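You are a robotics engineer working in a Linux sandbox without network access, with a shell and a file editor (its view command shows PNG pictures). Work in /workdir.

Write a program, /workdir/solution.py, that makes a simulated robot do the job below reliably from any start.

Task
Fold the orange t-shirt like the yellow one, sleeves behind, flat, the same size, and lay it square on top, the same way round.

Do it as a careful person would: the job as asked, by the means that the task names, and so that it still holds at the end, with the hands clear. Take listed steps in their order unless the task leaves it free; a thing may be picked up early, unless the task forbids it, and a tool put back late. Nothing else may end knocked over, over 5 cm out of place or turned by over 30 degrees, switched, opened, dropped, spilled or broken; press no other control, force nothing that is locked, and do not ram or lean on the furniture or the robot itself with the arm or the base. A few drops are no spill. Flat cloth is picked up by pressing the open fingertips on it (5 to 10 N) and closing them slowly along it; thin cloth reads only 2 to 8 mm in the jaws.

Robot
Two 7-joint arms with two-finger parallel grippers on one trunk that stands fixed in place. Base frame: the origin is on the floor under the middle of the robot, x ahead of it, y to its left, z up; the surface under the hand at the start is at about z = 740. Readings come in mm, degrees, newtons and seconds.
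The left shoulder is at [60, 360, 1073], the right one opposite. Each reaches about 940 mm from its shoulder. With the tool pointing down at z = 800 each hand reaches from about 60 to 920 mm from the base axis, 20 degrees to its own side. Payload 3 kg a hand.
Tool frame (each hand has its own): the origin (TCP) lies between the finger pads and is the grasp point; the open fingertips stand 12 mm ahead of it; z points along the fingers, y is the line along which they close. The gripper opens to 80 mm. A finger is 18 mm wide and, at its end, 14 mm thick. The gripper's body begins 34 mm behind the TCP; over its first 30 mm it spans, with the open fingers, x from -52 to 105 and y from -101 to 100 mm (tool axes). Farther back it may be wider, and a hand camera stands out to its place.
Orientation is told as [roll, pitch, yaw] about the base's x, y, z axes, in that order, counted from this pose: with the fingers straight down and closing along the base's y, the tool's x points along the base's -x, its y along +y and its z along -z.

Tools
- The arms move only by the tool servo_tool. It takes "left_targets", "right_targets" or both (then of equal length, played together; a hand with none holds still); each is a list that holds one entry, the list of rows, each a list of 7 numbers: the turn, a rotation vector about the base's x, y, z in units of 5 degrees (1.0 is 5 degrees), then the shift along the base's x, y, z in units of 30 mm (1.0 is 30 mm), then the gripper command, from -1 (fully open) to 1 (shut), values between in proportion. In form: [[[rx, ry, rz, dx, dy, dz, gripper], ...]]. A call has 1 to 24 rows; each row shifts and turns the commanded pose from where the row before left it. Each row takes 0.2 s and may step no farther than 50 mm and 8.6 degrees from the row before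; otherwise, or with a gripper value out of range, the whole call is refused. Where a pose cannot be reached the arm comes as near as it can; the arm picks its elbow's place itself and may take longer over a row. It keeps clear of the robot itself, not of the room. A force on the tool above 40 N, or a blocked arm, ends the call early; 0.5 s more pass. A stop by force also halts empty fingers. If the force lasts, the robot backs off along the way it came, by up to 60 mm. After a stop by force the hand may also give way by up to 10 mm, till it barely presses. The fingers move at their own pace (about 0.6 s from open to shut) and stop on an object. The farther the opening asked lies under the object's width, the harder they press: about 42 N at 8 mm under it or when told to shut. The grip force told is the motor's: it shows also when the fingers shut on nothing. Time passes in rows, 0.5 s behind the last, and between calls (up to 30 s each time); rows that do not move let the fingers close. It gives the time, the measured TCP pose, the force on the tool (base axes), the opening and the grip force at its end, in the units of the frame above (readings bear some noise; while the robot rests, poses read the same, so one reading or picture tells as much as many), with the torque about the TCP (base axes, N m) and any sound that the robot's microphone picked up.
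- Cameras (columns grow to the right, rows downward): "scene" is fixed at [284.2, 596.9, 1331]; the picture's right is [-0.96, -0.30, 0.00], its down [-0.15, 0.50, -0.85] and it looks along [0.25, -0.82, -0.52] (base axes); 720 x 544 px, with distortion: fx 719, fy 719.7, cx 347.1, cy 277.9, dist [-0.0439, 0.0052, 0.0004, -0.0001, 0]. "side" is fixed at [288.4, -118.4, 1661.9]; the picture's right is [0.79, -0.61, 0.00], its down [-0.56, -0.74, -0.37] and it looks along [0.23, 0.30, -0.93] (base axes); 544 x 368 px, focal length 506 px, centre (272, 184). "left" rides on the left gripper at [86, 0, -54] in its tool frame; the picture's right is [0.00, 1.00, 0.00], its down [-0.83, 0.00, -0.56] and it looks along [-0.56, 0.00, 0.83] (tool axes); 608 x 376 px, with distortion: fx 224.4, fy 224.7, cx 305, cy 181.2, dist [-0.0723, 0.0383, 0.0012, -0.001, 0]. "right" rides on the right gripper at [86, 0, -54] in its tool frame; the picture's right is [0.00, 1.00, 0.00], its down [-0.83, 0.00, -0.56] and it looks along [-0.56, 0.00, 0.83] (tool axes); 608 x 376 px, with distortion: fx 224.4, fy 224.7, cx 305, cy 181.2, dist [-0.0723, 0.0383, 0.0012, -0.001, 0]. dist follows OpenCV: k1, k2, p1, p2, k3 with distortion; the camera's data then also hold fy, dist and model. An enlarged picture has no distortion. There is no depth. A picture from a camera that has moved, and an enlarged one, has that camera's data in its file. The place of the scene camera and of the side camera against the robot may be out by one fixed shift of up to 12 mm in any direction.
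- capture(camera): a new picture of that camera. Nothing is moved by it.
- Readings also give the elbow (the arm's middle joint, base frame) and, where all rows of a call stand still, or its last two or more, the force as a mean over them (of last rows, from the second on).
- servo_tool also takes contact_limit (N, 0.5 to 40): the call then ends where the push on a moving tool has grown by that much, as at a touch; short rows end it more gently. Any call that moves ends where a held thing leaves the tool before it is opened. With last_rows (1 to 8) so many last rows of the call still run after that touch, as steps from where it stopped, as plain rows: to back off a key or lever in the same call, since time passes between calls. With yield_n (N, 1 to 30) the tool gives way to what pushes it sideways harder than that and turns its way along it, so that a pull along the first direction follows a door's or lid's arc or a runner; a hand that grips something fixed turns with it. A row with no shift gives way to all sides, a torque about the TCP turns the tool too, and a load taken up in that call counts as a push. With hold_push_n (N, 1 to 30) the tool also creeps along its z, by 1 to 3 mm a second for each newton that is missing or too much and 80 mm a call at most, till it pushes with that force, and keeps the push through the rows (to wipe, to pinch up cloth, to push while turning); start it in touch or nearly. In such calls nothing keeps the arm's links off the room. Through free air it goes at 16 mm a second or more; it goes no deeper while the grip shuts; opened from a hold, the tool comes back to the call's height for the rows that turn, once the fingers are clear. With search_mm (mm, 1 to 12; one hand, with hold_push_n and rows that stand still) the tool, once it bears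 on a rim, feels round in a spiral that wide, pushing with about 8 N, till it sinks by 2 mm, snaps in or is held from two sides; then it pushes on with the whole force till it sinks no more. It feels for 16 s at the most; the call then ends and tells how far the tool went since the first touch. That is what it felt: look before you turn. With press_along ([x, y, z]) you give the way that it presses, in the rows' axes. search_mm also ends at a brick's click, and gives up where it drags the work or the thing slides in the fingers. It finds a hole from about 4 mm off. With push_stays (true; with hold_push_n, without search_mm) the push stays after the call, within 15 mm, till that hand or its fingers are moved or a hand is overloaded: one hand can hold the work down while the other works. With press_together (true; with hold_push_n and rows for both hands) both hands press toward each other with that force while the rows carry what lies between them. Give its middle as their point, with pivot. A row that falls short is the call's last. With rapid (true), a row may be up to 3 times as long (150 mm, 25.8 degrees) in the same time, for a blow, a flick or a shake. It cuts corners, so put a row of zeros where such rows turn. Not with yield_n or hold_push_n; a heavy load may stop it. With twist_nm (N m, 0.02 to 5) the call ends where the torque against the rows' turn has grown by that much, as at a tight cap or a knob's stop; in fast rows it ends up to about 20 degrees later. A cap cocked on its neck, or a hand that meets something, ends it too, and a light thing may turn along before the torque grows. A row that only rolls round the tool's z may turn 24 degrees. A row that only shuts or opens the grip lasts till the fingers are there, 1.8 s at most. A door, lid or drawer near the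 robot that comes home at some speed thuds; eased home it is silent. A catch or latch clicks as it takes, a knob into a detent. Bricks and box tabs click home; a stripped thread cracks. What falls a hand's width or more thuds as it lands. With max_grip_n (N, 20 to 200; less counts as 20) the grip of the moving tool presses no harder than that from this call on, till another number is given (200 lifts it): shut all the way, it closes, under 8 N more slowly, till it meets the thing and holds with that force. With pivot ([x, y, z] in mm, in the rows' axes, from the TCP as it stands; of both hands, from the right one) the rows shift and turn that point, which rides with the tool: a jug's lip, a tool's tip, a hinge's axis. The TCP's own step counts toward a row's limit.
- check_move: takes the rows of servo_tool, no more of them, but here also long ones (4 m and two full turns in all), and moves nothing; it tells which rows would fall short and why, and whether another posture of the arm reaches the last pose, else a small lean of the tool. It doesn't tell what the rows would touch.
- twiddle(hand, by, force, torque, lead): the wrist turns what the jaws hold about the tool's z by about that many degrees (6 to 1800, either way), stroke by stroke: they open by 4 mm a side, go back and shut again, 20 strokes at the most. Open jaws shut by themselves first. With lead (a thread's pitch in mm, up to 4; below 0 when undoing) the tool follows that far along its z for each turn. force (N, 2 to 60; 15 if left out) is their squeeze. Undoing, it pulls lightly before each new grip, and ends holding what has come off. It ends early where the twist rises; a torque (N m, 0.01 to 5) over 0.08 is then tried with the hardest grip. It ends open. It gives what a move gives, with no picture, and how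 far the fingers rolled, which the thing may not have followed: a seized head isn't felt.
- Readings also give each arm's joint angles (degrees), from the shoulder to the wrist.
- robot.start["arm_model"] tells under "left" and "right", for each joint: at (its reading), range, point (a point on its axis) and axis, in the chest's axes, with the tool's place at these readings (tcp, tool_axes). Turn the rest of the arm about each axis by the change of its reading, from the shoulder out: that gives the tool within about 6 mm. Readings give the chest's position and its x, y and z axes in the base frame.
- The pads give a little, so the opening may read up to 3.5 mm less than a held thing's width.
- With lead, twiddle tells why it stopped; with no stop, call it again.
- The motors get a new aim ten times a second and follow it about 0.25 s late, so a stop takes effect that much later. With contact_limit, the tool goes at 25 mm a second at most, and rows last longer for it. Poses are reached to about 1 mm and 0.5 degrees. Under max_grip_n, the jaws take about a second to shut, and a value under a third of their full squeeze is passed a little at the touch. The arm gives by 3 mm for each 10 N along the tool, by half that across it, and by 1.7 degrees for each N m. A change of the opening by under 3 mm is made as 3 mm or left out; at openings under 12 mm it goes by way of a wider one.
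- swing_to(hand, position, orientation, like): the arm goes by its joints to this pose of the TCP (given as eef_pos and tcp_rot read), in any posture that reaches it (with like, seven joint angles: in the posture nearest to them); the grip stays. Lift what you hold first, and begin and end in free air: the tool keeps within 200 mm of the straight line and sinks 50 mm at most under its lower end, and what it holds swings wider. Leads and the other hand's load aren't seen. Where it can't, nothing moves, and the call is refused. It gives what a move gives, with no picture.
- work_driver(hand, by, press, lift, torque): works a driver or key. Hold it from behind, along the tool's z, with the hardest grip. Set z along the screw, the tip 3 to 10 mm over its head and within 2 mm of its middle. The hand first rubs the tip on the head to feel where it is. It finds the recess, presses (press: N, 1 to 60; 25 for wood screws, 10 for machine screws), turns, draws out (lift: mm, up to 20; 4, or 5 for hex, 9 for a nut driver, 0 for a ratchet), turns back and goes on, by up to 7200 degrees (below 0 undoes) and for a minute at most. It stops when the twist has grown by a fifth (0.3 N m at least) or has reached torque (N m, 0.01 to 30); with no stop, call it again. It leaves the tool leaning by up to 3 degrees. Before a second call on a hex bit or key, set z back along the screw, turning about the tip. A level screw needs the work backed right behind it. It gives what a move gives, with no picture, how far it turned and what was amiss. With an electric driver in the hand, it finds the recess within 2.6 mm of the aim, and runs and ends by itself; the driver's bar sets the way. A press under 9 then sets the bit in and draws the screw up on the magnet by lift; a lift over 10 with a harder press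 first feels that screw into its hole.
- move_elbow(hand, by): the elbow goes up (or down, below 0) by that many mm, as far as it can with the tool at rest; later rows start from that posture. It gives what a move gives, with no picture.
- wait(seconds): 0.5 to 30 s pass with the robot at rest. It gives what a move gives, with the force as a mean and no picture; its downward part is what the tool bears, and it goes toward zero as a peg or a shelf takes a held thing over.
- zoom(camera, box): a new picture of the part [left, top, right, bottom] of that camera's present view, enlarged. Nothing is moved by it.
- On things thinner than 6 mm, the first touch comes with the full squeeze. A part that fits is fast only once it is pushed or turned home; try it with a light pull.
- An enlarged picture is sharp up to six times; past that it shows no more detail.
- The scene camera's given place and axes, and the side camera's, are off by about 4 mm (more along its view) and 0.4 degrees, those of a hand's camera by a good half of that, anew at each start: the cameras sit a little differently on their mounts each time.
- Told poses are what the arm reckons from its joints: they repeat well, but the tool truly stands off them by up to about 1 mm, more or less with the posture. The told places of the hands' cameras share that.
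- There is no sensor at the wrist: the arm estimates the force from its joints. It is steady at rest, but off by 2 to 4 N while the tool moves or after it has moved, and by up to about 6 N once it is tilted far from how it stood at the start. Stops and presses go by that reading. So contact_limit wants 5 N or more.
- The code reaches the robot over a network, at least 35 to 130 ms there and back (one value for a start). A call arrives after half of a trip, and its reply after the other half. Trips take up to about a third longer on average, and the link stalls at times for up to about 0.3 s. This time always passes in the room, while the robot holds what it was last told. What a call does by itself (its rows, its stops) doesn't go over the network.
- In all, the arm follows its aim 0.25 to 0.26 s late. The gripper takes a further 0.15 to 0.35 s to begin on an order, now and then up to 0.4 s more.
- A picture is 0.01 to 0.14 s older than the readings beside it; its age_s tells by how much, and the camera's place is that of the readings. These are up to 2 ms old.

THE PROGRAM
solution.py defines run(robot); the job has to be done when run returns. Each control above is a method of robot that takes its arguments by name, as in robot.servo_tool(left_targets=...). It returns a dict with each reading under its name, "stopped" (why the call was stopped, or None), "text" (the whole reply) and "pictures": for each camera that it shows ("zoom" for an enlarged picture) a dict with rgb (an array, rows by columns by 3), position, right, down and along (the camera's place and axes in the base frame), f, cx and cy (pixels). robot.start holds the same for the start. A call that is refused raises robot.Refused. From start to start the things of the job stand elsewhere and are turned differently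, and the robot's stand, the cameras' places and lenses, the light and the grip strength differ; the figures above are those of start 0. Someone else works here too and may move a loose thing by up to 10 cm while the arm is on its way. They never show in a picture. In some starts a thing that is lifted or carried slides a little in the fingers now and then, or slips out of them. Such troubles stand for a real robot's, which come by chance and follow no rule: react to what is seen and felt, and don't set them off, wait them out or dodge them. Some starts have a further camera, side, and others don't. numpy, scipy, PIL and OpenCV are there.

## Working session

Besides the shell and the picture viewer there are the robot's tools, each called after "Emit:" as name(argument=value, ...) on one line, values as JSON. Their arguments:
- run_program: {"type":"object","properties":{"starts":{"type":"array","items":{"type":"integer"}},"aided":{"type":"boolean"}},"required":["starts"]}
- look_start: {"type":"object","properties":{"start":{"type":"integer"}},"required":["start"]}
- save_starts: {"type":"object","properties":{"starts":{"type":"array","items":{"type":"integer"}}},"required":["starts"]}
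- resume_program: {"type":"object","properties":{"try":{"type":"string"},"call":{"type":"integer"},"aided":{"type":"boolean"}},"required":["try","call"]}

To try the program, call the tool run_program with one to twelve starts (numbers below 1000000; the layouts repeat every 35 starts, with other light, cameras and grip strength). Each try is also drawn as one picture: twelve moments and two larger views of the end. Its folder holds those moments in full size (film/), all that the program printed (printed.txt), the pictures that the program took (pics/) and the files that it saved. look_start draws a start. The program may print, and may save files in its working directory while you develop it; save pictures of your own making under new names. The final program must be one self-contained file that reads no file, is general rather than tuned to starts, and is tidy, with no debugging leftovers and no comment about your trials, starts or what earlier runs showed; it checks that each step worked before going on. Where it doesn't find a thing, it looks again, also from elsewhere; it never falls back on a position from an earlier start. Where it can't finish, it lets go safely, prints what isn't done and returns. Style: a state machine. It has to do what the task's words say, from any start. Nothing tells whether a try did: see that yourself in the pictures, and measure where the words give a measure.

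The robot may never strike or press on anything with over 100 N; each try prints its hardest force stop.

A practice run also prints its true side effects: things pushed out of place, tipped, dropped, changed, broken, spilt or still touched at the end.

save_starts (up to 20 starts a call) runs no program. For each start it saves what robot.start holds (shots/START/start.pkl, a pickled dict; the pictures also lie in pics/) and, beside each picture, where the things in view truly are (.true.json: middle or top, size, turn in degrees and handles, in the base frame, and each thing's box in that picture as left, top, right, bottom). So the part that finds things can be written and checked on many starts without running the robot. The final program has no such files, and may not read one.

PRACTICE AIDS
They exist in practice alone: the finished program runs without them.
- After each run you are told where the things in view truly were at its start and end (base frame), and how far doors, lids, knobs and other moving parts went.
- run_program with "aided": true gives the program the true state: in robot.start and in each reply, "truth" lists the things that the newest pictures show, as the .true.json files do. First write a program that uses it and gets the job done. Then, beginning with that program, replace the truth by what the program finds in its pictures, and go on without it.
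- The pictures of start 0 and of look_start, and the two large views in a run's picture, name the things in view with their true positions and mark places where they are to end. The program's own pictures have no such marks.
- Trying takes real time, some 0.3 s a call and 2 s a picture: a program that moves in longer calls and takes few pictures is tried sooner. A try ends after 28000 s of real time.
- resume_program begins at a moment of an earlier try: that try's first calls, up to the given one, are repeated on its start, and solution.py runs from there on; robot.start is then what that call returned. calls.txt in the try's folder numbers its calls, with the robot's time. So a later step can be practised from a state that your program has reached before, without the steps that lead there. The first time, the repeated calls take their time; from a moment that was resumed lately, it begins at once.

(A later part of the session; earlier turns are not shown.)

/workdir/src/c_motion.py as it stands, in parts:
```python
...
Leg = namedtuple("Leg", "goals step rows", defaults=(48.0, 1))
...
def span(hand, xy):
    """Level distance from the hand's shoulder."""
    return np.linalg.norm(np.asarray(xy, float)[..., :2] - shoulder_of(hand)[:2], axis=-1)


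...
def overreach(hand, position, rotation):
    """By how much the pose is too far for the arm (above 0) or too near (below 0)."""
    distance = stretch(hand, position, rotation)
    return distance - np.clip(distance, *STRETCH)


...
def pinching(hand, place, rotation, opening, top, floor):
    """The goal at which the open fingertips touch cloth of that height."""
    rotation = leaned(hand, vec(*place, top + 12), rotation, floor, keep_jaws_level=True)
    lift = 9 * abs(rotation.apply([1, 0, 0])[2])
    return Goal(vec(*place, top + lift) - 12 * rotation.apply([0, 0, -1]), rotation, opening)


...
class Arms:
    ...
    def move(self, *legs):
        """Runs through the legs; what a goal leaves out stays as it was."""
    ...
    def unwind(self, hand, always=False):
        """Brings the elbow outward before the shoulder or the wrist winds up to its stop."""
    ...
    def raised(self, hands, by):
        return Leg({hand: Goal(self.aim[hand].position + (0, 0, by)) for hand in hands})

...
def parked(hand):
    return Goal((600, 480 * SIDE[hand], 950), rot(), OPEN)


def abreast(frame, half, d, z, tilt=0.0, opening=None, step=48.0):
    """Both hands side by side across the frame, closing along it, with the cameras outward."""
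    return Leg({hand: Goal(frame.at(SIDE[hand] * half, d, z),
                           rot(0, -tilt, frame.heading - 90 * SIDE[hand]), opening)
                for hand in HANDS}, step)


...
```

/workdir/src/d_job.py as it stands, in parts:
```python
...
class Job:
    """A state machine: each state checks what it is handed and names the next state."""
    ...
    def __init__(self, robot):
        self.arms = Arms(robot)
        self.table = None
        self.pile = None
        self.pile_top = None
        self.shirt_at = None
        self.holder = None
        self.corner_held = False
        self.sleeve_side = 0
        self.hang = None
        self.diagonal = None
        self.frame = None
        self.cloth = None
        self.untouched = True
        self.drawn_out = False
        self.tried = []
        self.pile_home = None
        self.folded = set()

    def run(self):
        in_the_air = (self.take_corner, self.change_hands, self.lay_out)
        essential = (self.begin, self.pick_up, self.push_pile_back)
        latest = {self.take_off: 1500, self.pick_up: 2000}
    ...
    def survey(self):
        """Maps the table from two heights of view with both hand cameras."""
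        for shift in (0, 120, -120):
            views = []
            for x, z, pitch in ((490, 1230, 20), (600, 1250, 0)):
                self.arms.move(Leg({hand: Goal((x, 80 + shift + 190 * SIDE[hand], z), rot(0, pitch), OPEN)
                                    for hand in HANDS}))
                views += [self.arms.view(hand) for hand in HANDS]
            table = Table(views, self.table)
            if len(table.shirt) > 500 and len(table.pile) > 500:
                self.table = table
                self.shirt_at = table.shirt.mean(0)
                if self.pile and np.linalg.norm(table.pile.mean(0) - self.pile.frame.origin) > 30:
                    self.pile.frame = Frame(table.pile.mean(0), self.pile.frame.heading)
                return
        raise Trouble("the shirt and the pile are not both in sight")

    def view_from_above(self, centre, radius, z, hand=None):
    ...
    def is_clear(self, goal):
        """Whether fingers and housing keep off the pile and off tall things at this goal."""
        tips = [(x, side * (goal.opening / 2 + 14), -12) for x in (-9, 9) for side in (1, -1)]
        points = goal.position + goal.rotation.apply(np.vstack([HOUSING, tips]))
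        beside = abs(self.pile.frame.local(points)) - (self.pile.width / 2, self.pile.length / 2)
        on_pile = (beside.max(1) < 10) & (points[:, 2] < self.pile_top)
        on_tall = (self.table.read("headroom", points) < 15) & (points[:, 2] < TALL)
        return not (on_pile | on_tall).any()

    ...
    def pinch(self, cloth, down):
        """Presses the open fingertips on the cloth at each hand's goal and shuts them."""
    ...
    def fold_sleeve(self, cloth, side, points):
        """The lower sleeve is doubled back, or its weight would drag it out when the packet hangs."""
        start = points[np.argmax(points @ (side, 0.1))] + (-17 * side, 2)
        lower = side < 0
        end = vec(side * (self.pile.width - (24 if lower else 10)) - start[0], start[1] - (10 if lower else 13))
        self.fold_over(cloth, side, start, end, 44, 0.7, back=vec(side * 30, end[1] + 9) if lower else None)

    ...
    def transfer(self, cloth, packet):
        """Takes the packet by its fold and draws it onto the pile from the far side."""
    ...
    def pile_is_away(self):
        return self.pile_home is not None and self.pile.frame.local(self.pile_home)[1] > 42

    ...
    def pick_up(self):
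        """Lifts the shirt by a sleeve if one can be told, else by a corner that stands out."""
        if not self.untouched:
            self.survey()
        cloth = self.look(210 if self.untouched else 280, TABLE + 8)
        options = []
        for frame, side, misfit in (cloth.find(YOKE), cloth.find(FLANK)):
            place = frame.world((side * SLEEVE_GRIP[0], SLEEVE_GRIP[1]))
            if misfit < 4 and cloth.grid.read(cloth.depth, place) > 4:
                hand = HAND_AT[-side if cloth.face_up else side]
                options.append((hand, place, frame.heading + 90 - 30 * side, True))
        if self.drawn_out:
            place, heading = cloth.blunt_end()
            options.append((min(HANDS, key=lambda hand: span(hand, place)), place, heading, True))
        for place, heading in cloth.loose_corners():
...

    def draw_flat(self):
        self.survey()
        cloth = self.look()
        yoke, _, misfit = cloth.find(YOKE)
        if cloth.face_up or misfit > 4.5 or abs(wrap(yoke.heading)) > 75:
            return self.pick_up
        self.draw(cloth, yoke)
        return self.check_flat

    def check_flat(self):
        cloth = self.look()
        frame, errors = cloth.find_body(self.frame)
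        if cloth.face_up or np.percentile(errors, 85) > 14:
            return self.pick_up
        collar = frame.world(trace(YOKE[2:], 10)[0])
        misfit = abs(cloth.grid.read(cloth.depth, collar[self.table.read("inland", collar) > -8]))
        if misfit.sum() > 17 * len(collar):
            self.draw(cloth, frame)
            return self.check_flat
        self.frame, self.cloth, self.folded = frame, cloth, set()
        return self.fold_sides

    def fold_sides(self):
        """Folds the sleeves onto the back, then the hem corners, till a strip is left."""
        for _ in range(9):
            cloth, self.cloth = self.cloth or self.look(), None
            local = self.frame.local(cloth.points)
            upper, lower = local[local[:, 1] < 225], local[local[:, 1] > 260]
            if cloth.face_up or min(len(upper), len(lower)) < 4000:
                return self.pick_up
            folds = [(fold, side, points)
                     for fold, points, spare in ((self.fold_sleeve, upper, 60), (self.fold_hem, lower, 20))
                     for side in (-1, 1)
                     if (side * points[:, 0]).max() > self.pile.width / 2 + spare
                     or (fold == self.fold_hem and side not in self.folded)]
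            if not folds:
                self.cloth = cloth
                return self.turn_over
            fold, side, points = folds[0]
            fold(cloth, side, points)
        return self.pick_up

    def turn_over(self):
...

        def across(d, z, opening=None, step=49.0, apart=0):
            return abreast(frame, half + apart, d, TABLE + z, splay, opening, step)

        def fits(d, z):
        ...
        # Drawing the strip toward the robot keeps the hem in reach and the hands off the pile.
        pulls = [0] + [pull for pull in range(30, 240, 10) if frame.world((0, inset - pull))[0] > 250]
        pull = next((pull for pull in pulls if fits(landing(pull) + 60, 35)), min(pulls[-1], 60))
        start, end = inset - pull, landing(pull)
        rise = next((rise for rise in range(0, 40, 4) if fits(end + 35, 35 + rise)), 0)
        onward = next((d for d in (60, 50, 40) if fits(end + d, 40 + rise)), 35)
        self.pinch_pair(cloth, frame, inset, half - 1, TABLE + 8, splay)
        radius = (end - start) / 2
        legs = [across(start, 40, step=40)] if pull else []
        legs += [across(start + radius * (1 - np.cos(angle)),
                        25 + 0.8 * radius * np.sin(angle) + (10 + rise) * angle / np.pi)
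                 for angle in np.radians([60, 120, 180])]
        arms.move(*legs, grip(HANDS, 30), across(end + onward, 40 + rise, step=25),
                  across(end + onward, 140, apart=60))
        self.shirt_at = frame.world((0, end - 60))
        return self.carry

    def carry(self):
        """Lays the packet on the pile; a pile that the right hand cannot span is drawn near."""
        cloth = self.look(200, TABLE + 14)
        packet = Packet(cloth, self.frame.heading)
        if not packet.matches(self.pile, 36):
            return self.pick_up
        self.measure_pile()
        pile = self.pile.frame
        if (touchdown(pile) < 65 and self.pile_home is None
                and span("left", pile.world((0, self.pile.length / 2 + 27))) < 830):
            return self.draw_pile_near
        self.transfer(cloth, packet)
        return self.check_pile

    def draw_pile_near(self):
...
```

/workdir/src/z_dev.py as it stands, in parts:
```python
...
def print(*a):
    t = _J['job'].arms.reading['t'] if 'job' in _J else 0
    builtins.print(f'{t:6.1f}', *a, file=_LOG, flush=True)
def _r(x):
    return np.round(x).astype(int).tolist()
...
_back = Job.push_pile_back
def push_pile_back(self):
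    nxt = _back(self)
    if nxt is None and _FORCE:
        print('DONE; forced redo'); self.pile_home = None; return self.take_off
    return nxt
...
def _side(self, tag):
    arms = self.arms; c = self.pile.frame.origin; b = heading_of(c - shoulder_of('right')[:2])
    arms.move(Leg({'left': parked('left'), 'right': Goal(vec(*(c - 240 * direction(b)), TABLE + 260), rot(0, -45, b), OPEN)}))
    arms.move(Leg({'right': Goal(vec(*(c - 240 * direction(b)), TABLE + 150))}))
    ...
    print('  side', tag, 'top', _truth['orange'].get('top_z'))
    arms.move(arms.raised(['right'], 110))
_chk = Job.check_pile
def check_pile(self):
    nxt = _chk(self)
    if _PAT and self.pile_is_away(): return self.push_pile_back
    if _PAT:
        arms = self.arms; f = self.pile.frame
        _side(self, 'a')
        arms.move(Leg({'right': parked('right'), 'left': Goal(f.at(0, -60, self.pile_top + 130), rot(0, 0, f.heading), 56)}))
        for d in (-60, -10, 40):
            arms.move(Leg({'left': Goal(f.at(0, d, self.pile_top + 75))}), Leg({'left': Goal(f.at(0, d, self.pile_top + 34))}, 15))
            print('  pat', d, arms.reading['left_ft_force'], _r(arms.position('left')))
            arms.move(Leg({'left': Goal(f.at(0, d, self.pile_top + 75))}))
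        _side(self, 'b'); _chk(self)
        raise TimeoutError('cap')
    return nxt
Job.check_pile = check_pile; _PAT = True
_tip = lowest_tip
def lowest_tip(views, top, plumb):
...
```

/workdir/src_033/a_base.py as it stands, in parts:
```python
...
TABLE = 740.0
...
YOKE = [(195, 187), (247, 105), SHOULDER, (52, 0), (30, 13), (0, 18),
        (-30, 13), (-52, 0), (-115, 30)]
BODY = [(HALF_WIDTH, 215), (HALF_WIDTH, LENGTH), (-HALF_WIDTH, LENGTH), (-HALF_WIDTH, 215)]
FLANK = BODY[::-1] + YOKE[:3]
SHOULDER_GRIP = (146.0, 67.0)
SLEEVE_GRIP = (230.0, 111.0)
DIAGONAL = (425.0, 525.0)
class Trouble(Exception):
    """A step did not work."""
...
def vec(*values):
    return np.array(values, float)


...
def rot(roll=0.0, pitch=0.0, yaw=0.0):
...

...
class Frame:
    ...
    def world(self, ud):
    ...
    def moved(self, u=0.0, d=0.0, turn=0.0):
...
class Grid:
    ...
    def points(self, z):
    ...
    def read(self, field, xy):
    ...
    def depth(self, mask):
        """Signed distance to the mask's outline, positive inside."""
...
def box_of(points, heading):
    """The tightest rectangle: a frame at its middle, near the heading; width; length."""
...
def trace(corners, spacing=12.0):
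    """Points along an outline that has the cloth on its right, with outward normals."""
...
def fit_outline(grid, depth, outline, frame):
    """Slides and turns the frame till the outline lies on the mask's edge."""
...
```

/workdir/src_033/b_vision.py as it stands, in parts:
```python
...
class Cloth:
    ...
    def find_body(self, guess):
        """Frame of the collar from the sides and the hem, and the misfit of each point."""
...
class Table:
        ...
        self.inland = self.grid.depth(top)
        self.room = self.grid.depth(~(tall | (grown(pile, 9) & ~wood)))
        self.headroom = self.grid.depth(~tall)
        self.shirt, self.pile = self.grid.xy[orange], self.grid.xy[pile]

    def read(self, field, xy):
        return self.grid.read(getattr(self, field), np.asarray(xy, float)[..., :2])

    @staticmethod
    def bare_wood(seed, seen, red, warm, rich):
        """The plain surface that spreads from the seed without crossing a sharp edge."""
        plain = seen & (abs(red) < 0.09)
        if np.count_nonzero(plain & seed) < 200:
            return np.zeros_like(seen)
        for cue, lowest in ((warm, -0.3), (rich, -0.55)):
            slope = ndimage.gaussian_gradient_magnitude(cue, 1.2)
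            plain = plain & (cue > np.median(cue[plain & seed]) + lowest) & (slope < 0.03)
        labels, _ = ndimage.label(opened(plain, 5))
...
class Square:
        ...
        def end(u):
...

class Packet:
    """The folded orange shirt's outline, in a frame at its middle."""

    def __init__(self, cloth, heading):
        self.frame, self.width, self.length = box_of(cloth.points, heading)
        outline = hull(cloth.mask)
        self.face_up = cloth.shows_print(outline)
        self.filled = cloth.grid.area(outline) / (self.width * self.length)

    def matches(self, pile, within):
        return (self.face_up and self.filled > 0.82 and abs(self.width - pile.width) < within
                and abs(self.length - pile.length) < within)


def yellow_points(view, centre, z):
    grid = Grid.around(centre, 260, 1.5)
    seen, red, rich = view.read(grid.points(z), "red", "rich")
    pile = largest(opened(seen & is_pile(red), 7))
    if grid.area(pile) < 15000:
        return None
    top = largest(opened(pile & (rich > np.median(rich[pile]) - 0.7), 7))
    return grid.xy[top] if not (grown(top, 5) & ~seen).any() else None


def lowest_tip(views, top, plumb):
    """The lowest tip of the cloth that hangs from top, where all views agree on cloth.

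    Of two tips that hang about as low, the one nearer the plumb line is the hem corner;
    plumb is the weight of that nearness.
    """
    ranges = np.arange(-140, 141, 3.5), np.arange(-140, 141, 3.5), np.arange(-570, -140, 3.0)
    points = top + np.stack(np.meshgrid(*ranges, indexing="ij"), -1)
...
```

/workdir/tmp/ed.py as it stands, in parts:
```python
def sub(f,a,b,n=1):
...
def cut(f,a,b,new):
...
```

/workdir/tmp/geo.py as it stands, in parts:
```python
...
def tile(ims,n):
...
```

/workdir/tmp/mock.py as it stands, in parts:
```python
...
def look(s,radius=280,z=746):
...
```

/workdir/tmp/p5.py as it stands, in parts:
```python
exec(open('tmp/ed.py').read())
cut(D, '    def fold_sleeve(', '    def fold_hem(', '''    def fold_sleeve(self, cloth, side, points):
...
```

```bash
cd /workdir && cp -r src src_035 && cat > tmp/p6.py <<'E'
exec(open('tmp/ed.py').read())
sub(A, "FLANK = BODY[::-1] + YOKE[:3]\n", "FLANK = BODY[::-1] + YOKE[:3]\nNECK = [(70, 9), *YOKE[3:8], (-70, 9)]\n")
sub(B, '''        self.frame, self.width, self.length = box_of(cloth.points, heading)
        outline''', '''        self.cloth = cloth
        self.frame, self.width, self.length = box_of(cloth.points, heading)
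        outline''')
sub(B, '''                and abs(self.length - pile.length) < within)
''', '''                and abs(self.length - pile.length) < within)

    def collar_in_middle(self):
        """Whether the notch of the collar shows in the middle of the far end."""
        fits = [fit_outline(self.cloth.grid, self.cloth.depth, trace(NECK, 6)[0],
                            self.frame.moved(u, self.length / 2, 180)) for u in (-24, 0, 24)]
        collar, errors = min(fits, key=lambda fit: fit[1].mean())
        return errors.mean() < 4.5 and abs(self.frame.local(collar.origin)[0]) < 16

    def bulge(self, pile):
        """Where a side stands out most from its own line or from the pile's, in the pile's frame."""
        local, stations = pile.frame.local(self.cloth.points), np.arange(-96, 97, 8)
        bulges = []
        for side in (1, -1):
            edge = vec(*((side * local[abs(local[:, 1] - d) < 4, 0]).max(initial=0) for d in stations))
            line = min(pile.width / 2, np.median(edge) + 2)
            excess = np.maximum(edge - line, 0.01)
            bulges.append(Bulge(excess.max(), side, line, np.average(stations, weights=excess ** 2)))
        return max(bulges)
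''')
sub(B, '''class Packet:
''', '''Bulge = namedtuple("Bulge", "excess side line d")


class Packet:
''')
sub(B, '''    @staticmethod
    def notch(local):''', '''    def outside(self, xy):
        """How far the points lie outside the outline; below 0 they are inside."""
        return (abs(self.frame.local(xy)) - (self.width / 2, self.length / 2)).max(-1)

    def share_of(self, xy):
        """The share of the points that lie on it."""
        return np.mean(self.outside(xy) < 0)

    @staticmethod
    def notch(local):''')
sub(D, '''        beside = abs(self.pile.frame.local(points)) - (self.pile.width / 2, self.pile.length / 2)
        on_pile = (beside.max(1) < 10) & (points[:, 2] < self.pile_top)
''', '''        on_pile = (self.pile.outside(points) < 10) & (points[:, 2] < self.pile_top)
''')
sub(D, "        self.folded = set()\n\n    def run", "        self.folded = set()\n        self.bulge = None\n        self.nudges = 0\n\n    def run")
sub(D, '''                return
        raise Trouble("the shirt and the pile are not both in sight")''', '''                return
            if len(table.shirt) > 500 and self.pile and self.pile.share_of(table.shirt) > 0.4:
                self.shirt_at = table.shirt.mean(0)
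                return
        raise Trouble("the shirt and the pile are not both in sight")''')
sub(D, "(24 if lower else 10)) - start[0]", "(17 if lower else -1)) - start[0]")
sub(D, "back=vec(side * 30, end[1] + 9)", "back=vec(side * 33, end[1] + 9)")
sub(D, '''        options = []
        for frame, side, misfit''', '''        if self.pile.share_of(cloth.points) > 0.45:
            return self.take_off
        options = []
        for frame, side, misfit''')
cut(D, '    def check_flat(', '    def fold_sides(', '''    def check_flat(self):
        """The body has to lie flat and face down, and the collar may not be tucked under."""
        cloth = self.look()
        frame, errors = cloth.find_body(self.frame)
        collar = frame.world(trace(YOKE[2:], 10)[0])
        misfit = abs(cloth.grid.read(cloth.depth, collar[self.table.read("inland", collar) > -8]))
        if cloth.face_up or np.percentile(errors, 85) > 14 or misfit.sum() > 17 * len(collar):
            return self.pick_up
        self.frame, self.cloth, self.folded = frame, cloth, set()
        return self.fold_sides

''')
sub(D, '''    def draw_flat(self):
''', '''    def draw_flat(self):
        """Finds the shoulders of the shirt that was laid out, and draws it flat by them."""
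''')
sub(D, '''        def across(d, z, opening=None, step=49.0, apart=0):
            return abreast(frame, half + apart, d, TABLE + z, splay, opening, step)
''', '''        def across(d, z, opening=None, step=49.0, apart=0, lean=0):
            return abreast(frame, half + apart, d, TABLE + z, splay + lean, opening, step)
''')
sub(D, '''        legs = [across(start, 40, step=40)] if pull else []
        legs += [across(start + radius * (1 - np.cos(angle)),
                        25 + 0.8 * radius * np.sin(angle) + (10 + rise) * angle / np.pi)
                 for angle in np.radians([60, 120, 180])]
''', '''        # Leaning farther on the way keeps the wrists from bending backward.
        legs = [across(start, 40, step=40, lean=7)] if pull else []
        legs += [across(start + radius * (1 - np.cos(angle)),
                        25 + 0.8 * radius * np.sin(angle) + (10 + rise) * angle / np.pi, lean=lean)
                 for angle, lean in zip(np.radians([60, 120, 180]), (13, 13, 0))]
''')
sub(D, '''        packet = Packet(cloth, self.frame.heading)
        if not packet.matches(self.pile, 36):''', '''        packet, self.nudges = Packet(cloth, self.frame.heading), 0
        if self.pile.share_of(cloth.points) > 0.45:
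            return self.smooth
        if not packet.matches(self.pile, 40):''')
sub(D, '''        self.transfer(cloth, packet)
        return self.check_pile
''', '''        self.transfer(cloth, packet)
        return self.smooth
''')
cut(D, '    def check_pile(', '    def push_pile_back(', '''    def smooth(self):
        """Pats the packet down from its fold toward its collar."""
        arms, frame, top = self.arms, self.pile.frame, self.pile_top

        def tips(d, height, step=48.0):
            return Leg({"left": pinching("left", frame.world((0, d)), rot(0, 0, frame.heading), 60,
                                         top + height, top + 30)}, step)

        arms.move(Leg({"right": parked("right"), **tips(-80, 120).goals}))
        arms.unwind("left")
        with suppress(Bump):
            arms.move(*(leg for d in (-80, -40, 0, 40)
                        for leg in (tips(d, 62), tips(d, 18, 15), tips(d, 62))))
        arms.move(arms.raised(["left"], 70))
        return self.check_pile

    def check_pile(self):
        """The packet has to cover the pile squarely, collar up, with nothing sticking out."""
        pile = self.pile
        cloth = self.look(200, self.pile_top + 12)
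        packet = Packet(cloth, pile.frame.heading)
        local, aside = pile.frame.local(cloth.points), pile.outside(cloth.pile)
        beyond = np.concatenate([local.max(0), -local.min(0)]) - np.tile((pile.width, pile.length), 2) / 2
        in_place = np.count_nonzero((aside > 25) & (aside < 60)) < 300 and beyond.min() > -22
        self.bulge = packet.bulge(pile)
        print("edges beyond the pile's:", beyond.round())
        if in_place and packet.face_up and 9 < self.bulge.excess < 45 and self.nudges < 3:
            self.nudges += 1
            return self.square_up
        if (in_place and packet.matches(pile, 23) and packet.collar_in_middle()
                and abs(packet.frame.heading - pile.frame.heading) < 7
                and max(beyond.max(), self.bulge.excess) < 13):
            return self.push_pile_back
        self.cloth = cloth
        return self.take_off

    def square_up(self):
        """Two fingertips scoop in what stands out at a side of the packet."""
        arms, pile, (excess, side, line, d) = self.arms, self.pile, self.bulge
        rotation = rot(0, -12 * side, pile.frame.heading - 90)

        def tips(u, height, step=48.0):
            place = pile.frame.world((side * u, np.clip(d, -70, 70)))
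            return Leg({"left": pinching("left", place, rotation, 40, self.pile_top + height, TABLE)}, step)

        rim = pile.width / 2 + 13
        outside = max(line + excess + 23, rim + 3)
        start = tips(outside, -8, 24).goals["left"]
        if overreach("left", start.position, start.rotation) < 8:
            arms.move(tips(outside, 120))
            arms.unwind("left")
            with suppress(Bump):
                arms.move(tips(outside, 40), tips(outside, -8, 24), tips(rim, 0, 8), tips(line + 3, 2, 6))
            arms.move(tips(line + 16, 10), tips(line + 20, 130))
        return self.check_pile

    def take_off(self):
        """Takes a badly laid packet off the pile by its shoulder, to be folded anew."""
        cloth, self.cloth = self.cloth or self.look(200, self.pile_top + 12), None
        if self.pile.share_of(cloth.points) < 0.3:
            return self.pick_up
        places = cloth.grid.xy[cloth.depth > min(26, cloth.depth.max() - 1)]
        amiss = np.maximum(span("left", places) - 820, 0) + np.maximum(self.pile.outside(places) + 15, 0)
        place = places[np.argmax(self.pile.frame.local(places) @ (0.5, 1) - 3 * amiss)]
        rotation = rot(0, 0, self.pile.frame.heading)
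        self.pinch(cloth, {"left": pinching("left", place, rotation, 40, self.pile_top + 14, self.pile_top)})
        self.holder, self.corner_held, self.sleeve_side = "left", False, 0
        self.arms.move(self.arms.raised(["left"], 300))
        return self.take_corner

''')
cut(Z, '_chk = Job.check_pile', '_tip = lowest_tip', '''_chk = Job.check_pile
def check_pile(self):
    nxt = _chk(self); print('  bulge', _r(list(self.bulge)), '->', nxt.__name__)
    if _PAT and nxt != self.square_up:
        _side(self, 'b')
        if self.pile_is_away(): return self.push_pile_back
        raise TimeoutError('cap')
    return nxt
Job.check_pile = check_pile; _PAT = True
''')
E
python tmp/p6.py && sh mk.sh src/z_dev.py && cat tmp/mock.py | head -50; python tmp/mock.py 2>&1 | tail -14
```

```text
import sys,os,pickle,glob; sys.path.insert(0,'/workdir/tmp')
from geo import loadpic
exec(''.join(open(f'/workdir/src/{n}.py').read() for n in ('a_base','b_vision','c_motion','d_job')))
D='/workdir/runs/025_start504'
P=[loadpic(f) for f in sorted(glob.glob(D+'/pics/*.png')) if not f.split('/')[-1].startswith('000')]
L=pickle.load(open(D+'/looks.pkl','rb'))
class Fake:
    class Refused(Exception): pass
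    def __init__(s):
        s.p={'left':vec(573,216,1075),'right':vec(596,-248,1000)}; s.R={h:rot() for h in HANDS}; s.w={h:80 for h in HANDS}; s.t=0; s.start=s.rd()
    def rd(s):
        o={'t':s.t,'stopped':None,'text':''}
        for h in HANDS: o.update({h+'_eef_pos':s.p[h].tolist(),h+'_tcp_rot':s.R[h].as_euler('xyz',degrees=True).tolist(),h+'_width':max(s.w[h],4),h+'_ft_force':[0,0,9 if s.p[h][2]<830 else 0],h+'_joint angles':[0,10,0,100,0,60,0]})
        return o
    def servo_tool(s,**k):
        for h in HANDS:
            for r in k.get(h+'_targets',[[]])[0]:
                assert np.linalg.norm(r[3:6])*30<=50 and np.linalg.norm(r[:3])*5<=8.6 and -1<=r[6]<=1,r
                s.p[h]=s.p[h]+vec(*r[3:6])*30; s.R[h]=Rotation.from_rotvec(vec(*r[:3])*5,degrees=True)*s.R[h]; s.w[h]=40*(1-r[6])
                if stretch(h,s.p[h],s.R[h])>712: print('   far',h,s.p[h].round(),round(stretch(h,s.p[h],s.R[h])))
        s.t+=.5+.2*max(len(v[0]) for n,v in k.items() if 'targets' in n)
        if 'contact_limit' in k: s.p['left'][2]=792; return {**s.rd(),'stopped':'touch'}
        return s.rd()
    def swing_to(s,**k): return s.rd()
    def wait(s,**k): return s.rd()
    def capture(s,camera): return {'pictures':{camera:P[4]}}
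seq=[L[k] for k in eval(sys.argv[1] if len(sys.argv)>1 else '(0,1,2,2,3,4,5,6,7,8,8,8,8,8,8,8,8,8,8,8,8)')]
TB=Table([View(p) for p in P[:4]])
def survey(s): s.table=TB; s.shirt_at=vec(560,-75)
def look(s,radius=280,z=746):
    s.view_from_above(s.shirt_at,radius,z); l=seq.pop(0)
    if l[0]=='check_pile': s.pile.frame=Frame(*l[4][:2])
    return Cloth(View(l[1]),l[3],z)
Job.survey,Job.look=survey,look
Cloth.still_at=lambda *a:True
lowest_tip=lambda v,top,_p:top+(30,10,-460)
DOUBLE=True; r=Fake(); run(r); print(r.t)
state: push_pile_back
state: push_pile_back
state: push_pile_back
Traceback (most recent call last):
  File "/workdir/tmp/mock.py", line 37, in <module>
    DOUBLE=True; r=Fake(); run(r); print(r.t)
                           ~~~^^^
  File "<string>", line 1419, in run
  File "<string>", line 822, in run
  File "<string>", line 1408, in push_pile_back
  File "/workdir/tmp/mock.py", line 31, in look
    s.view_from_above(s.shirt_at,radius,z); l=seq.pop(0)
                                              ~~~~~~~^^^
IndexError: pop from empty list
```

```bash
cd /workdir && wc -l src/*.py solution.py && cat src/z_dev.py
```

```text
   180 src/a_base.py
   267 src/b_vision.py
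   326 src/c_motion.py
   650 src/d_job.py
    77 src/z_dev.py
  1500 solution.py
  3000 total


# ======== development tail
import pickle, os, time, traceback, builtins
_LOG = open('log.txt', 'w'); _LOOKS = []; _J = {}; _T0 = time.time()
def print(*a):
    t = _J['job'].arms.reading['t'] if 'job' in _J else 0
    builtins.print(f'{t:6.1f}', *a, file=_LOG, flush=True)
def _r(x):
    return np.round(x).astype(int).tolist()
_truth = {}; _CAP = 285; _S = int(re.sub(r'\D', '', os.getcwd().split('start')[-1]) or 0)
def _wrap(cls, name, after):
    f = getattr(cls, name)
    def g(self, *a, **k):
        if cls is Job: _J['job'] = self
        out = f(self, *a, **k); after(self, out, *a, **k); return out
    g.__name__ = name; setattr(cls, name, g)
class _Spy:
    def __init__(s, r): s._r = r; s.n = 0
    def __getattr__(s, k):
        v = getattr(s._r, k)
        if k in ('start', 'Refused') or not callable(v): return v
        def f(**kw):
            o = v(**kw); s.n += 1
            if 'contact_limit' in kw: print('  feel', str(o['stopped'])[55:85], o['left_eef_pos'], o['left_ft_force']); return o
            if o.get('t', 0) > _CAP: raise TimeoutError('cap')
            for t in o.get('truth') or []: _truth[t['name'].split()[-2]] = t
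            if o['stopped'] or 'short by' in o['text']:
                print('!!', s.n, [l[:150] for l in o['text'].split('\n') if not re.match(r'(t:|left_|right_|chest|left j|right j|stops so)', l)], *[(_r(o[h+'_eef_pos']), _r(o[h+'_joint angles'])) for h in HANDS])
            for p in (o.get('pictures') or {}).values(): _J['pic'] = p
            return o
        return f
def _looked(self, cloth, *a, **k):
    st = [f.name for f in traceback.extract_stack() if f.name not in ('g', '_looked', 'look')][-1]
    T = _truth.get('orange', {})
    print('  look', st, 'call', self.arms.robot.n, 'area', int(cloth.area), 'up' if cloth.face_up else '', '' if cloth.whole else 'CUT', 'top', T.get('top_z'))
    _LOOKS.append((st, _J['pic'], T, _r(cloth.middle()), (self.pile.frame.origin, self.pile.frame.heading, self.pile.width, self.pile.length) if self.pile else None)); pickle.dump(_LOOKS, open('looks.pkl', 'wb'))
_wrap(Job, 'look', _looked)
_wrap(Job, 'run', lambda *a: None)
_wrap(Job, 'measure_pile', lambda s, o: print('  pile', _r(s.pile.frame.origin), round(s.pile.frame.heading, 1), _r([s.pile.width, s.pile.length, s.pile_top]), _truth.get('yellow', {}).get('centre'), _truth.get('yellow', {}).get('yaw')))
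_wrap(Job, 'pinch', lambda s, o, c, t, *a, **k: print('  pinch call', s.arms.robot.n, *[f"{h[0]}{_r(s.arms.position(h))} F{s.arms.reading[h+'_ft_force'][2]} w{s.arms.reading[h+'_width']} q{_r(s.arms.reading[h+'_joint angles'])}" for h in t]))
_wrap(Cloth, 'find', lambda s, o, sh: print('  yoke' if sh is YOKE else '  flank', _r(o[0].origin), round(o[0].heading), o[1], round(o[2], 1)))
_wrap(Cloth, 'find_body', lambda s, o, g: print('  body', _r(o[0].origin), round(o[0].heading, 1), np.percentile(o[1], [50, 85, 100]).round(1), 'collar', np.mean(abs(s.grid.read(s.depth, o[0].world(trace(YOKE[2:], 10)[0])))).round(1), 'plan', _r(g.origin), g.heading))
_wrap(Packet, '__init__', lambda s, o, *a: print('  packet', _r([s.width, s.length]), round(s.filled, 2), round(s.frame.heading, 1)))
_wrap(Job, 'check_grip', lambda s, o, hs: len(hs) == 2 and print('  held', traceback.extract_stack()[-3].name, *[(_r(s.arms.position(h)), s.arms.reading[h+'_ft_force']) for h in hs], _truth.get('orange', {}).get('own_corners')))
_back = Job.push_pile_back
def push_pile_back(self):
    nxt = _back(self)
    if nxt is None and _FORCE:
        print('DONE; forced redo'); self.pile_home = None; return self.take_off
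    return nxt
Job.push_pile_back = push_pile_back; _FORCE = False
def _side(self, tag):
    arms = self.arms; c = self.pile.frame.origin; b = heading_of(c - shoulder_of('right')[:2])
    arms.move(Leg({'left': parked('left'), 'right': Goal(vec(*(c - 240 * direction(b)), TABLE + 260), rot(0, -45, b), OPEN)}))
    arms.move(Leg({'right': Goal(vec(*(c - 240 * direction(b)), TABLE + 150))}))
    p = arms.robot.capture(camera='right')['pictures']['right']; cv2.imwrite(f'side_{tag}.png', p['rgb'][..., ::-1])
    print('  side', tag, 'top', _truth['orange'].get('top_z'))
    arms.move(arms.raised(['right'], 110))
_chk = Job.check_pile
def check_pile(self):
    nxt = _chk(self); print('  bulge', _r(list(self.bulge)), '->', nxt.__name__)
    if _PAT and nxt != self.square_up:
        _side(self, 'b')
        if self.pile_is_away(): return self.push_pile_back
        raise TimeoutError('cap')
    return nxt
Job.check_pile = check_pile; _PAT = True
_tip = lowest_tip
def lowest_tip(views, top, plumb):
    t = _tip(views, top, plumb); o = _truth.get('orange', {}).get('own_corners')
    print('  tip', _r(t), 'len', round(top[2] - t[2]), o and min(o, key=lambda p: p[2]), o and [int(p[2]) for p in o]); return t
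_run = run
def run(robot):
    try: _run(_Spy(robot))
    except Exception: print(traceback.format_exc())
    print('end real', int(time.time() - _T0))
```

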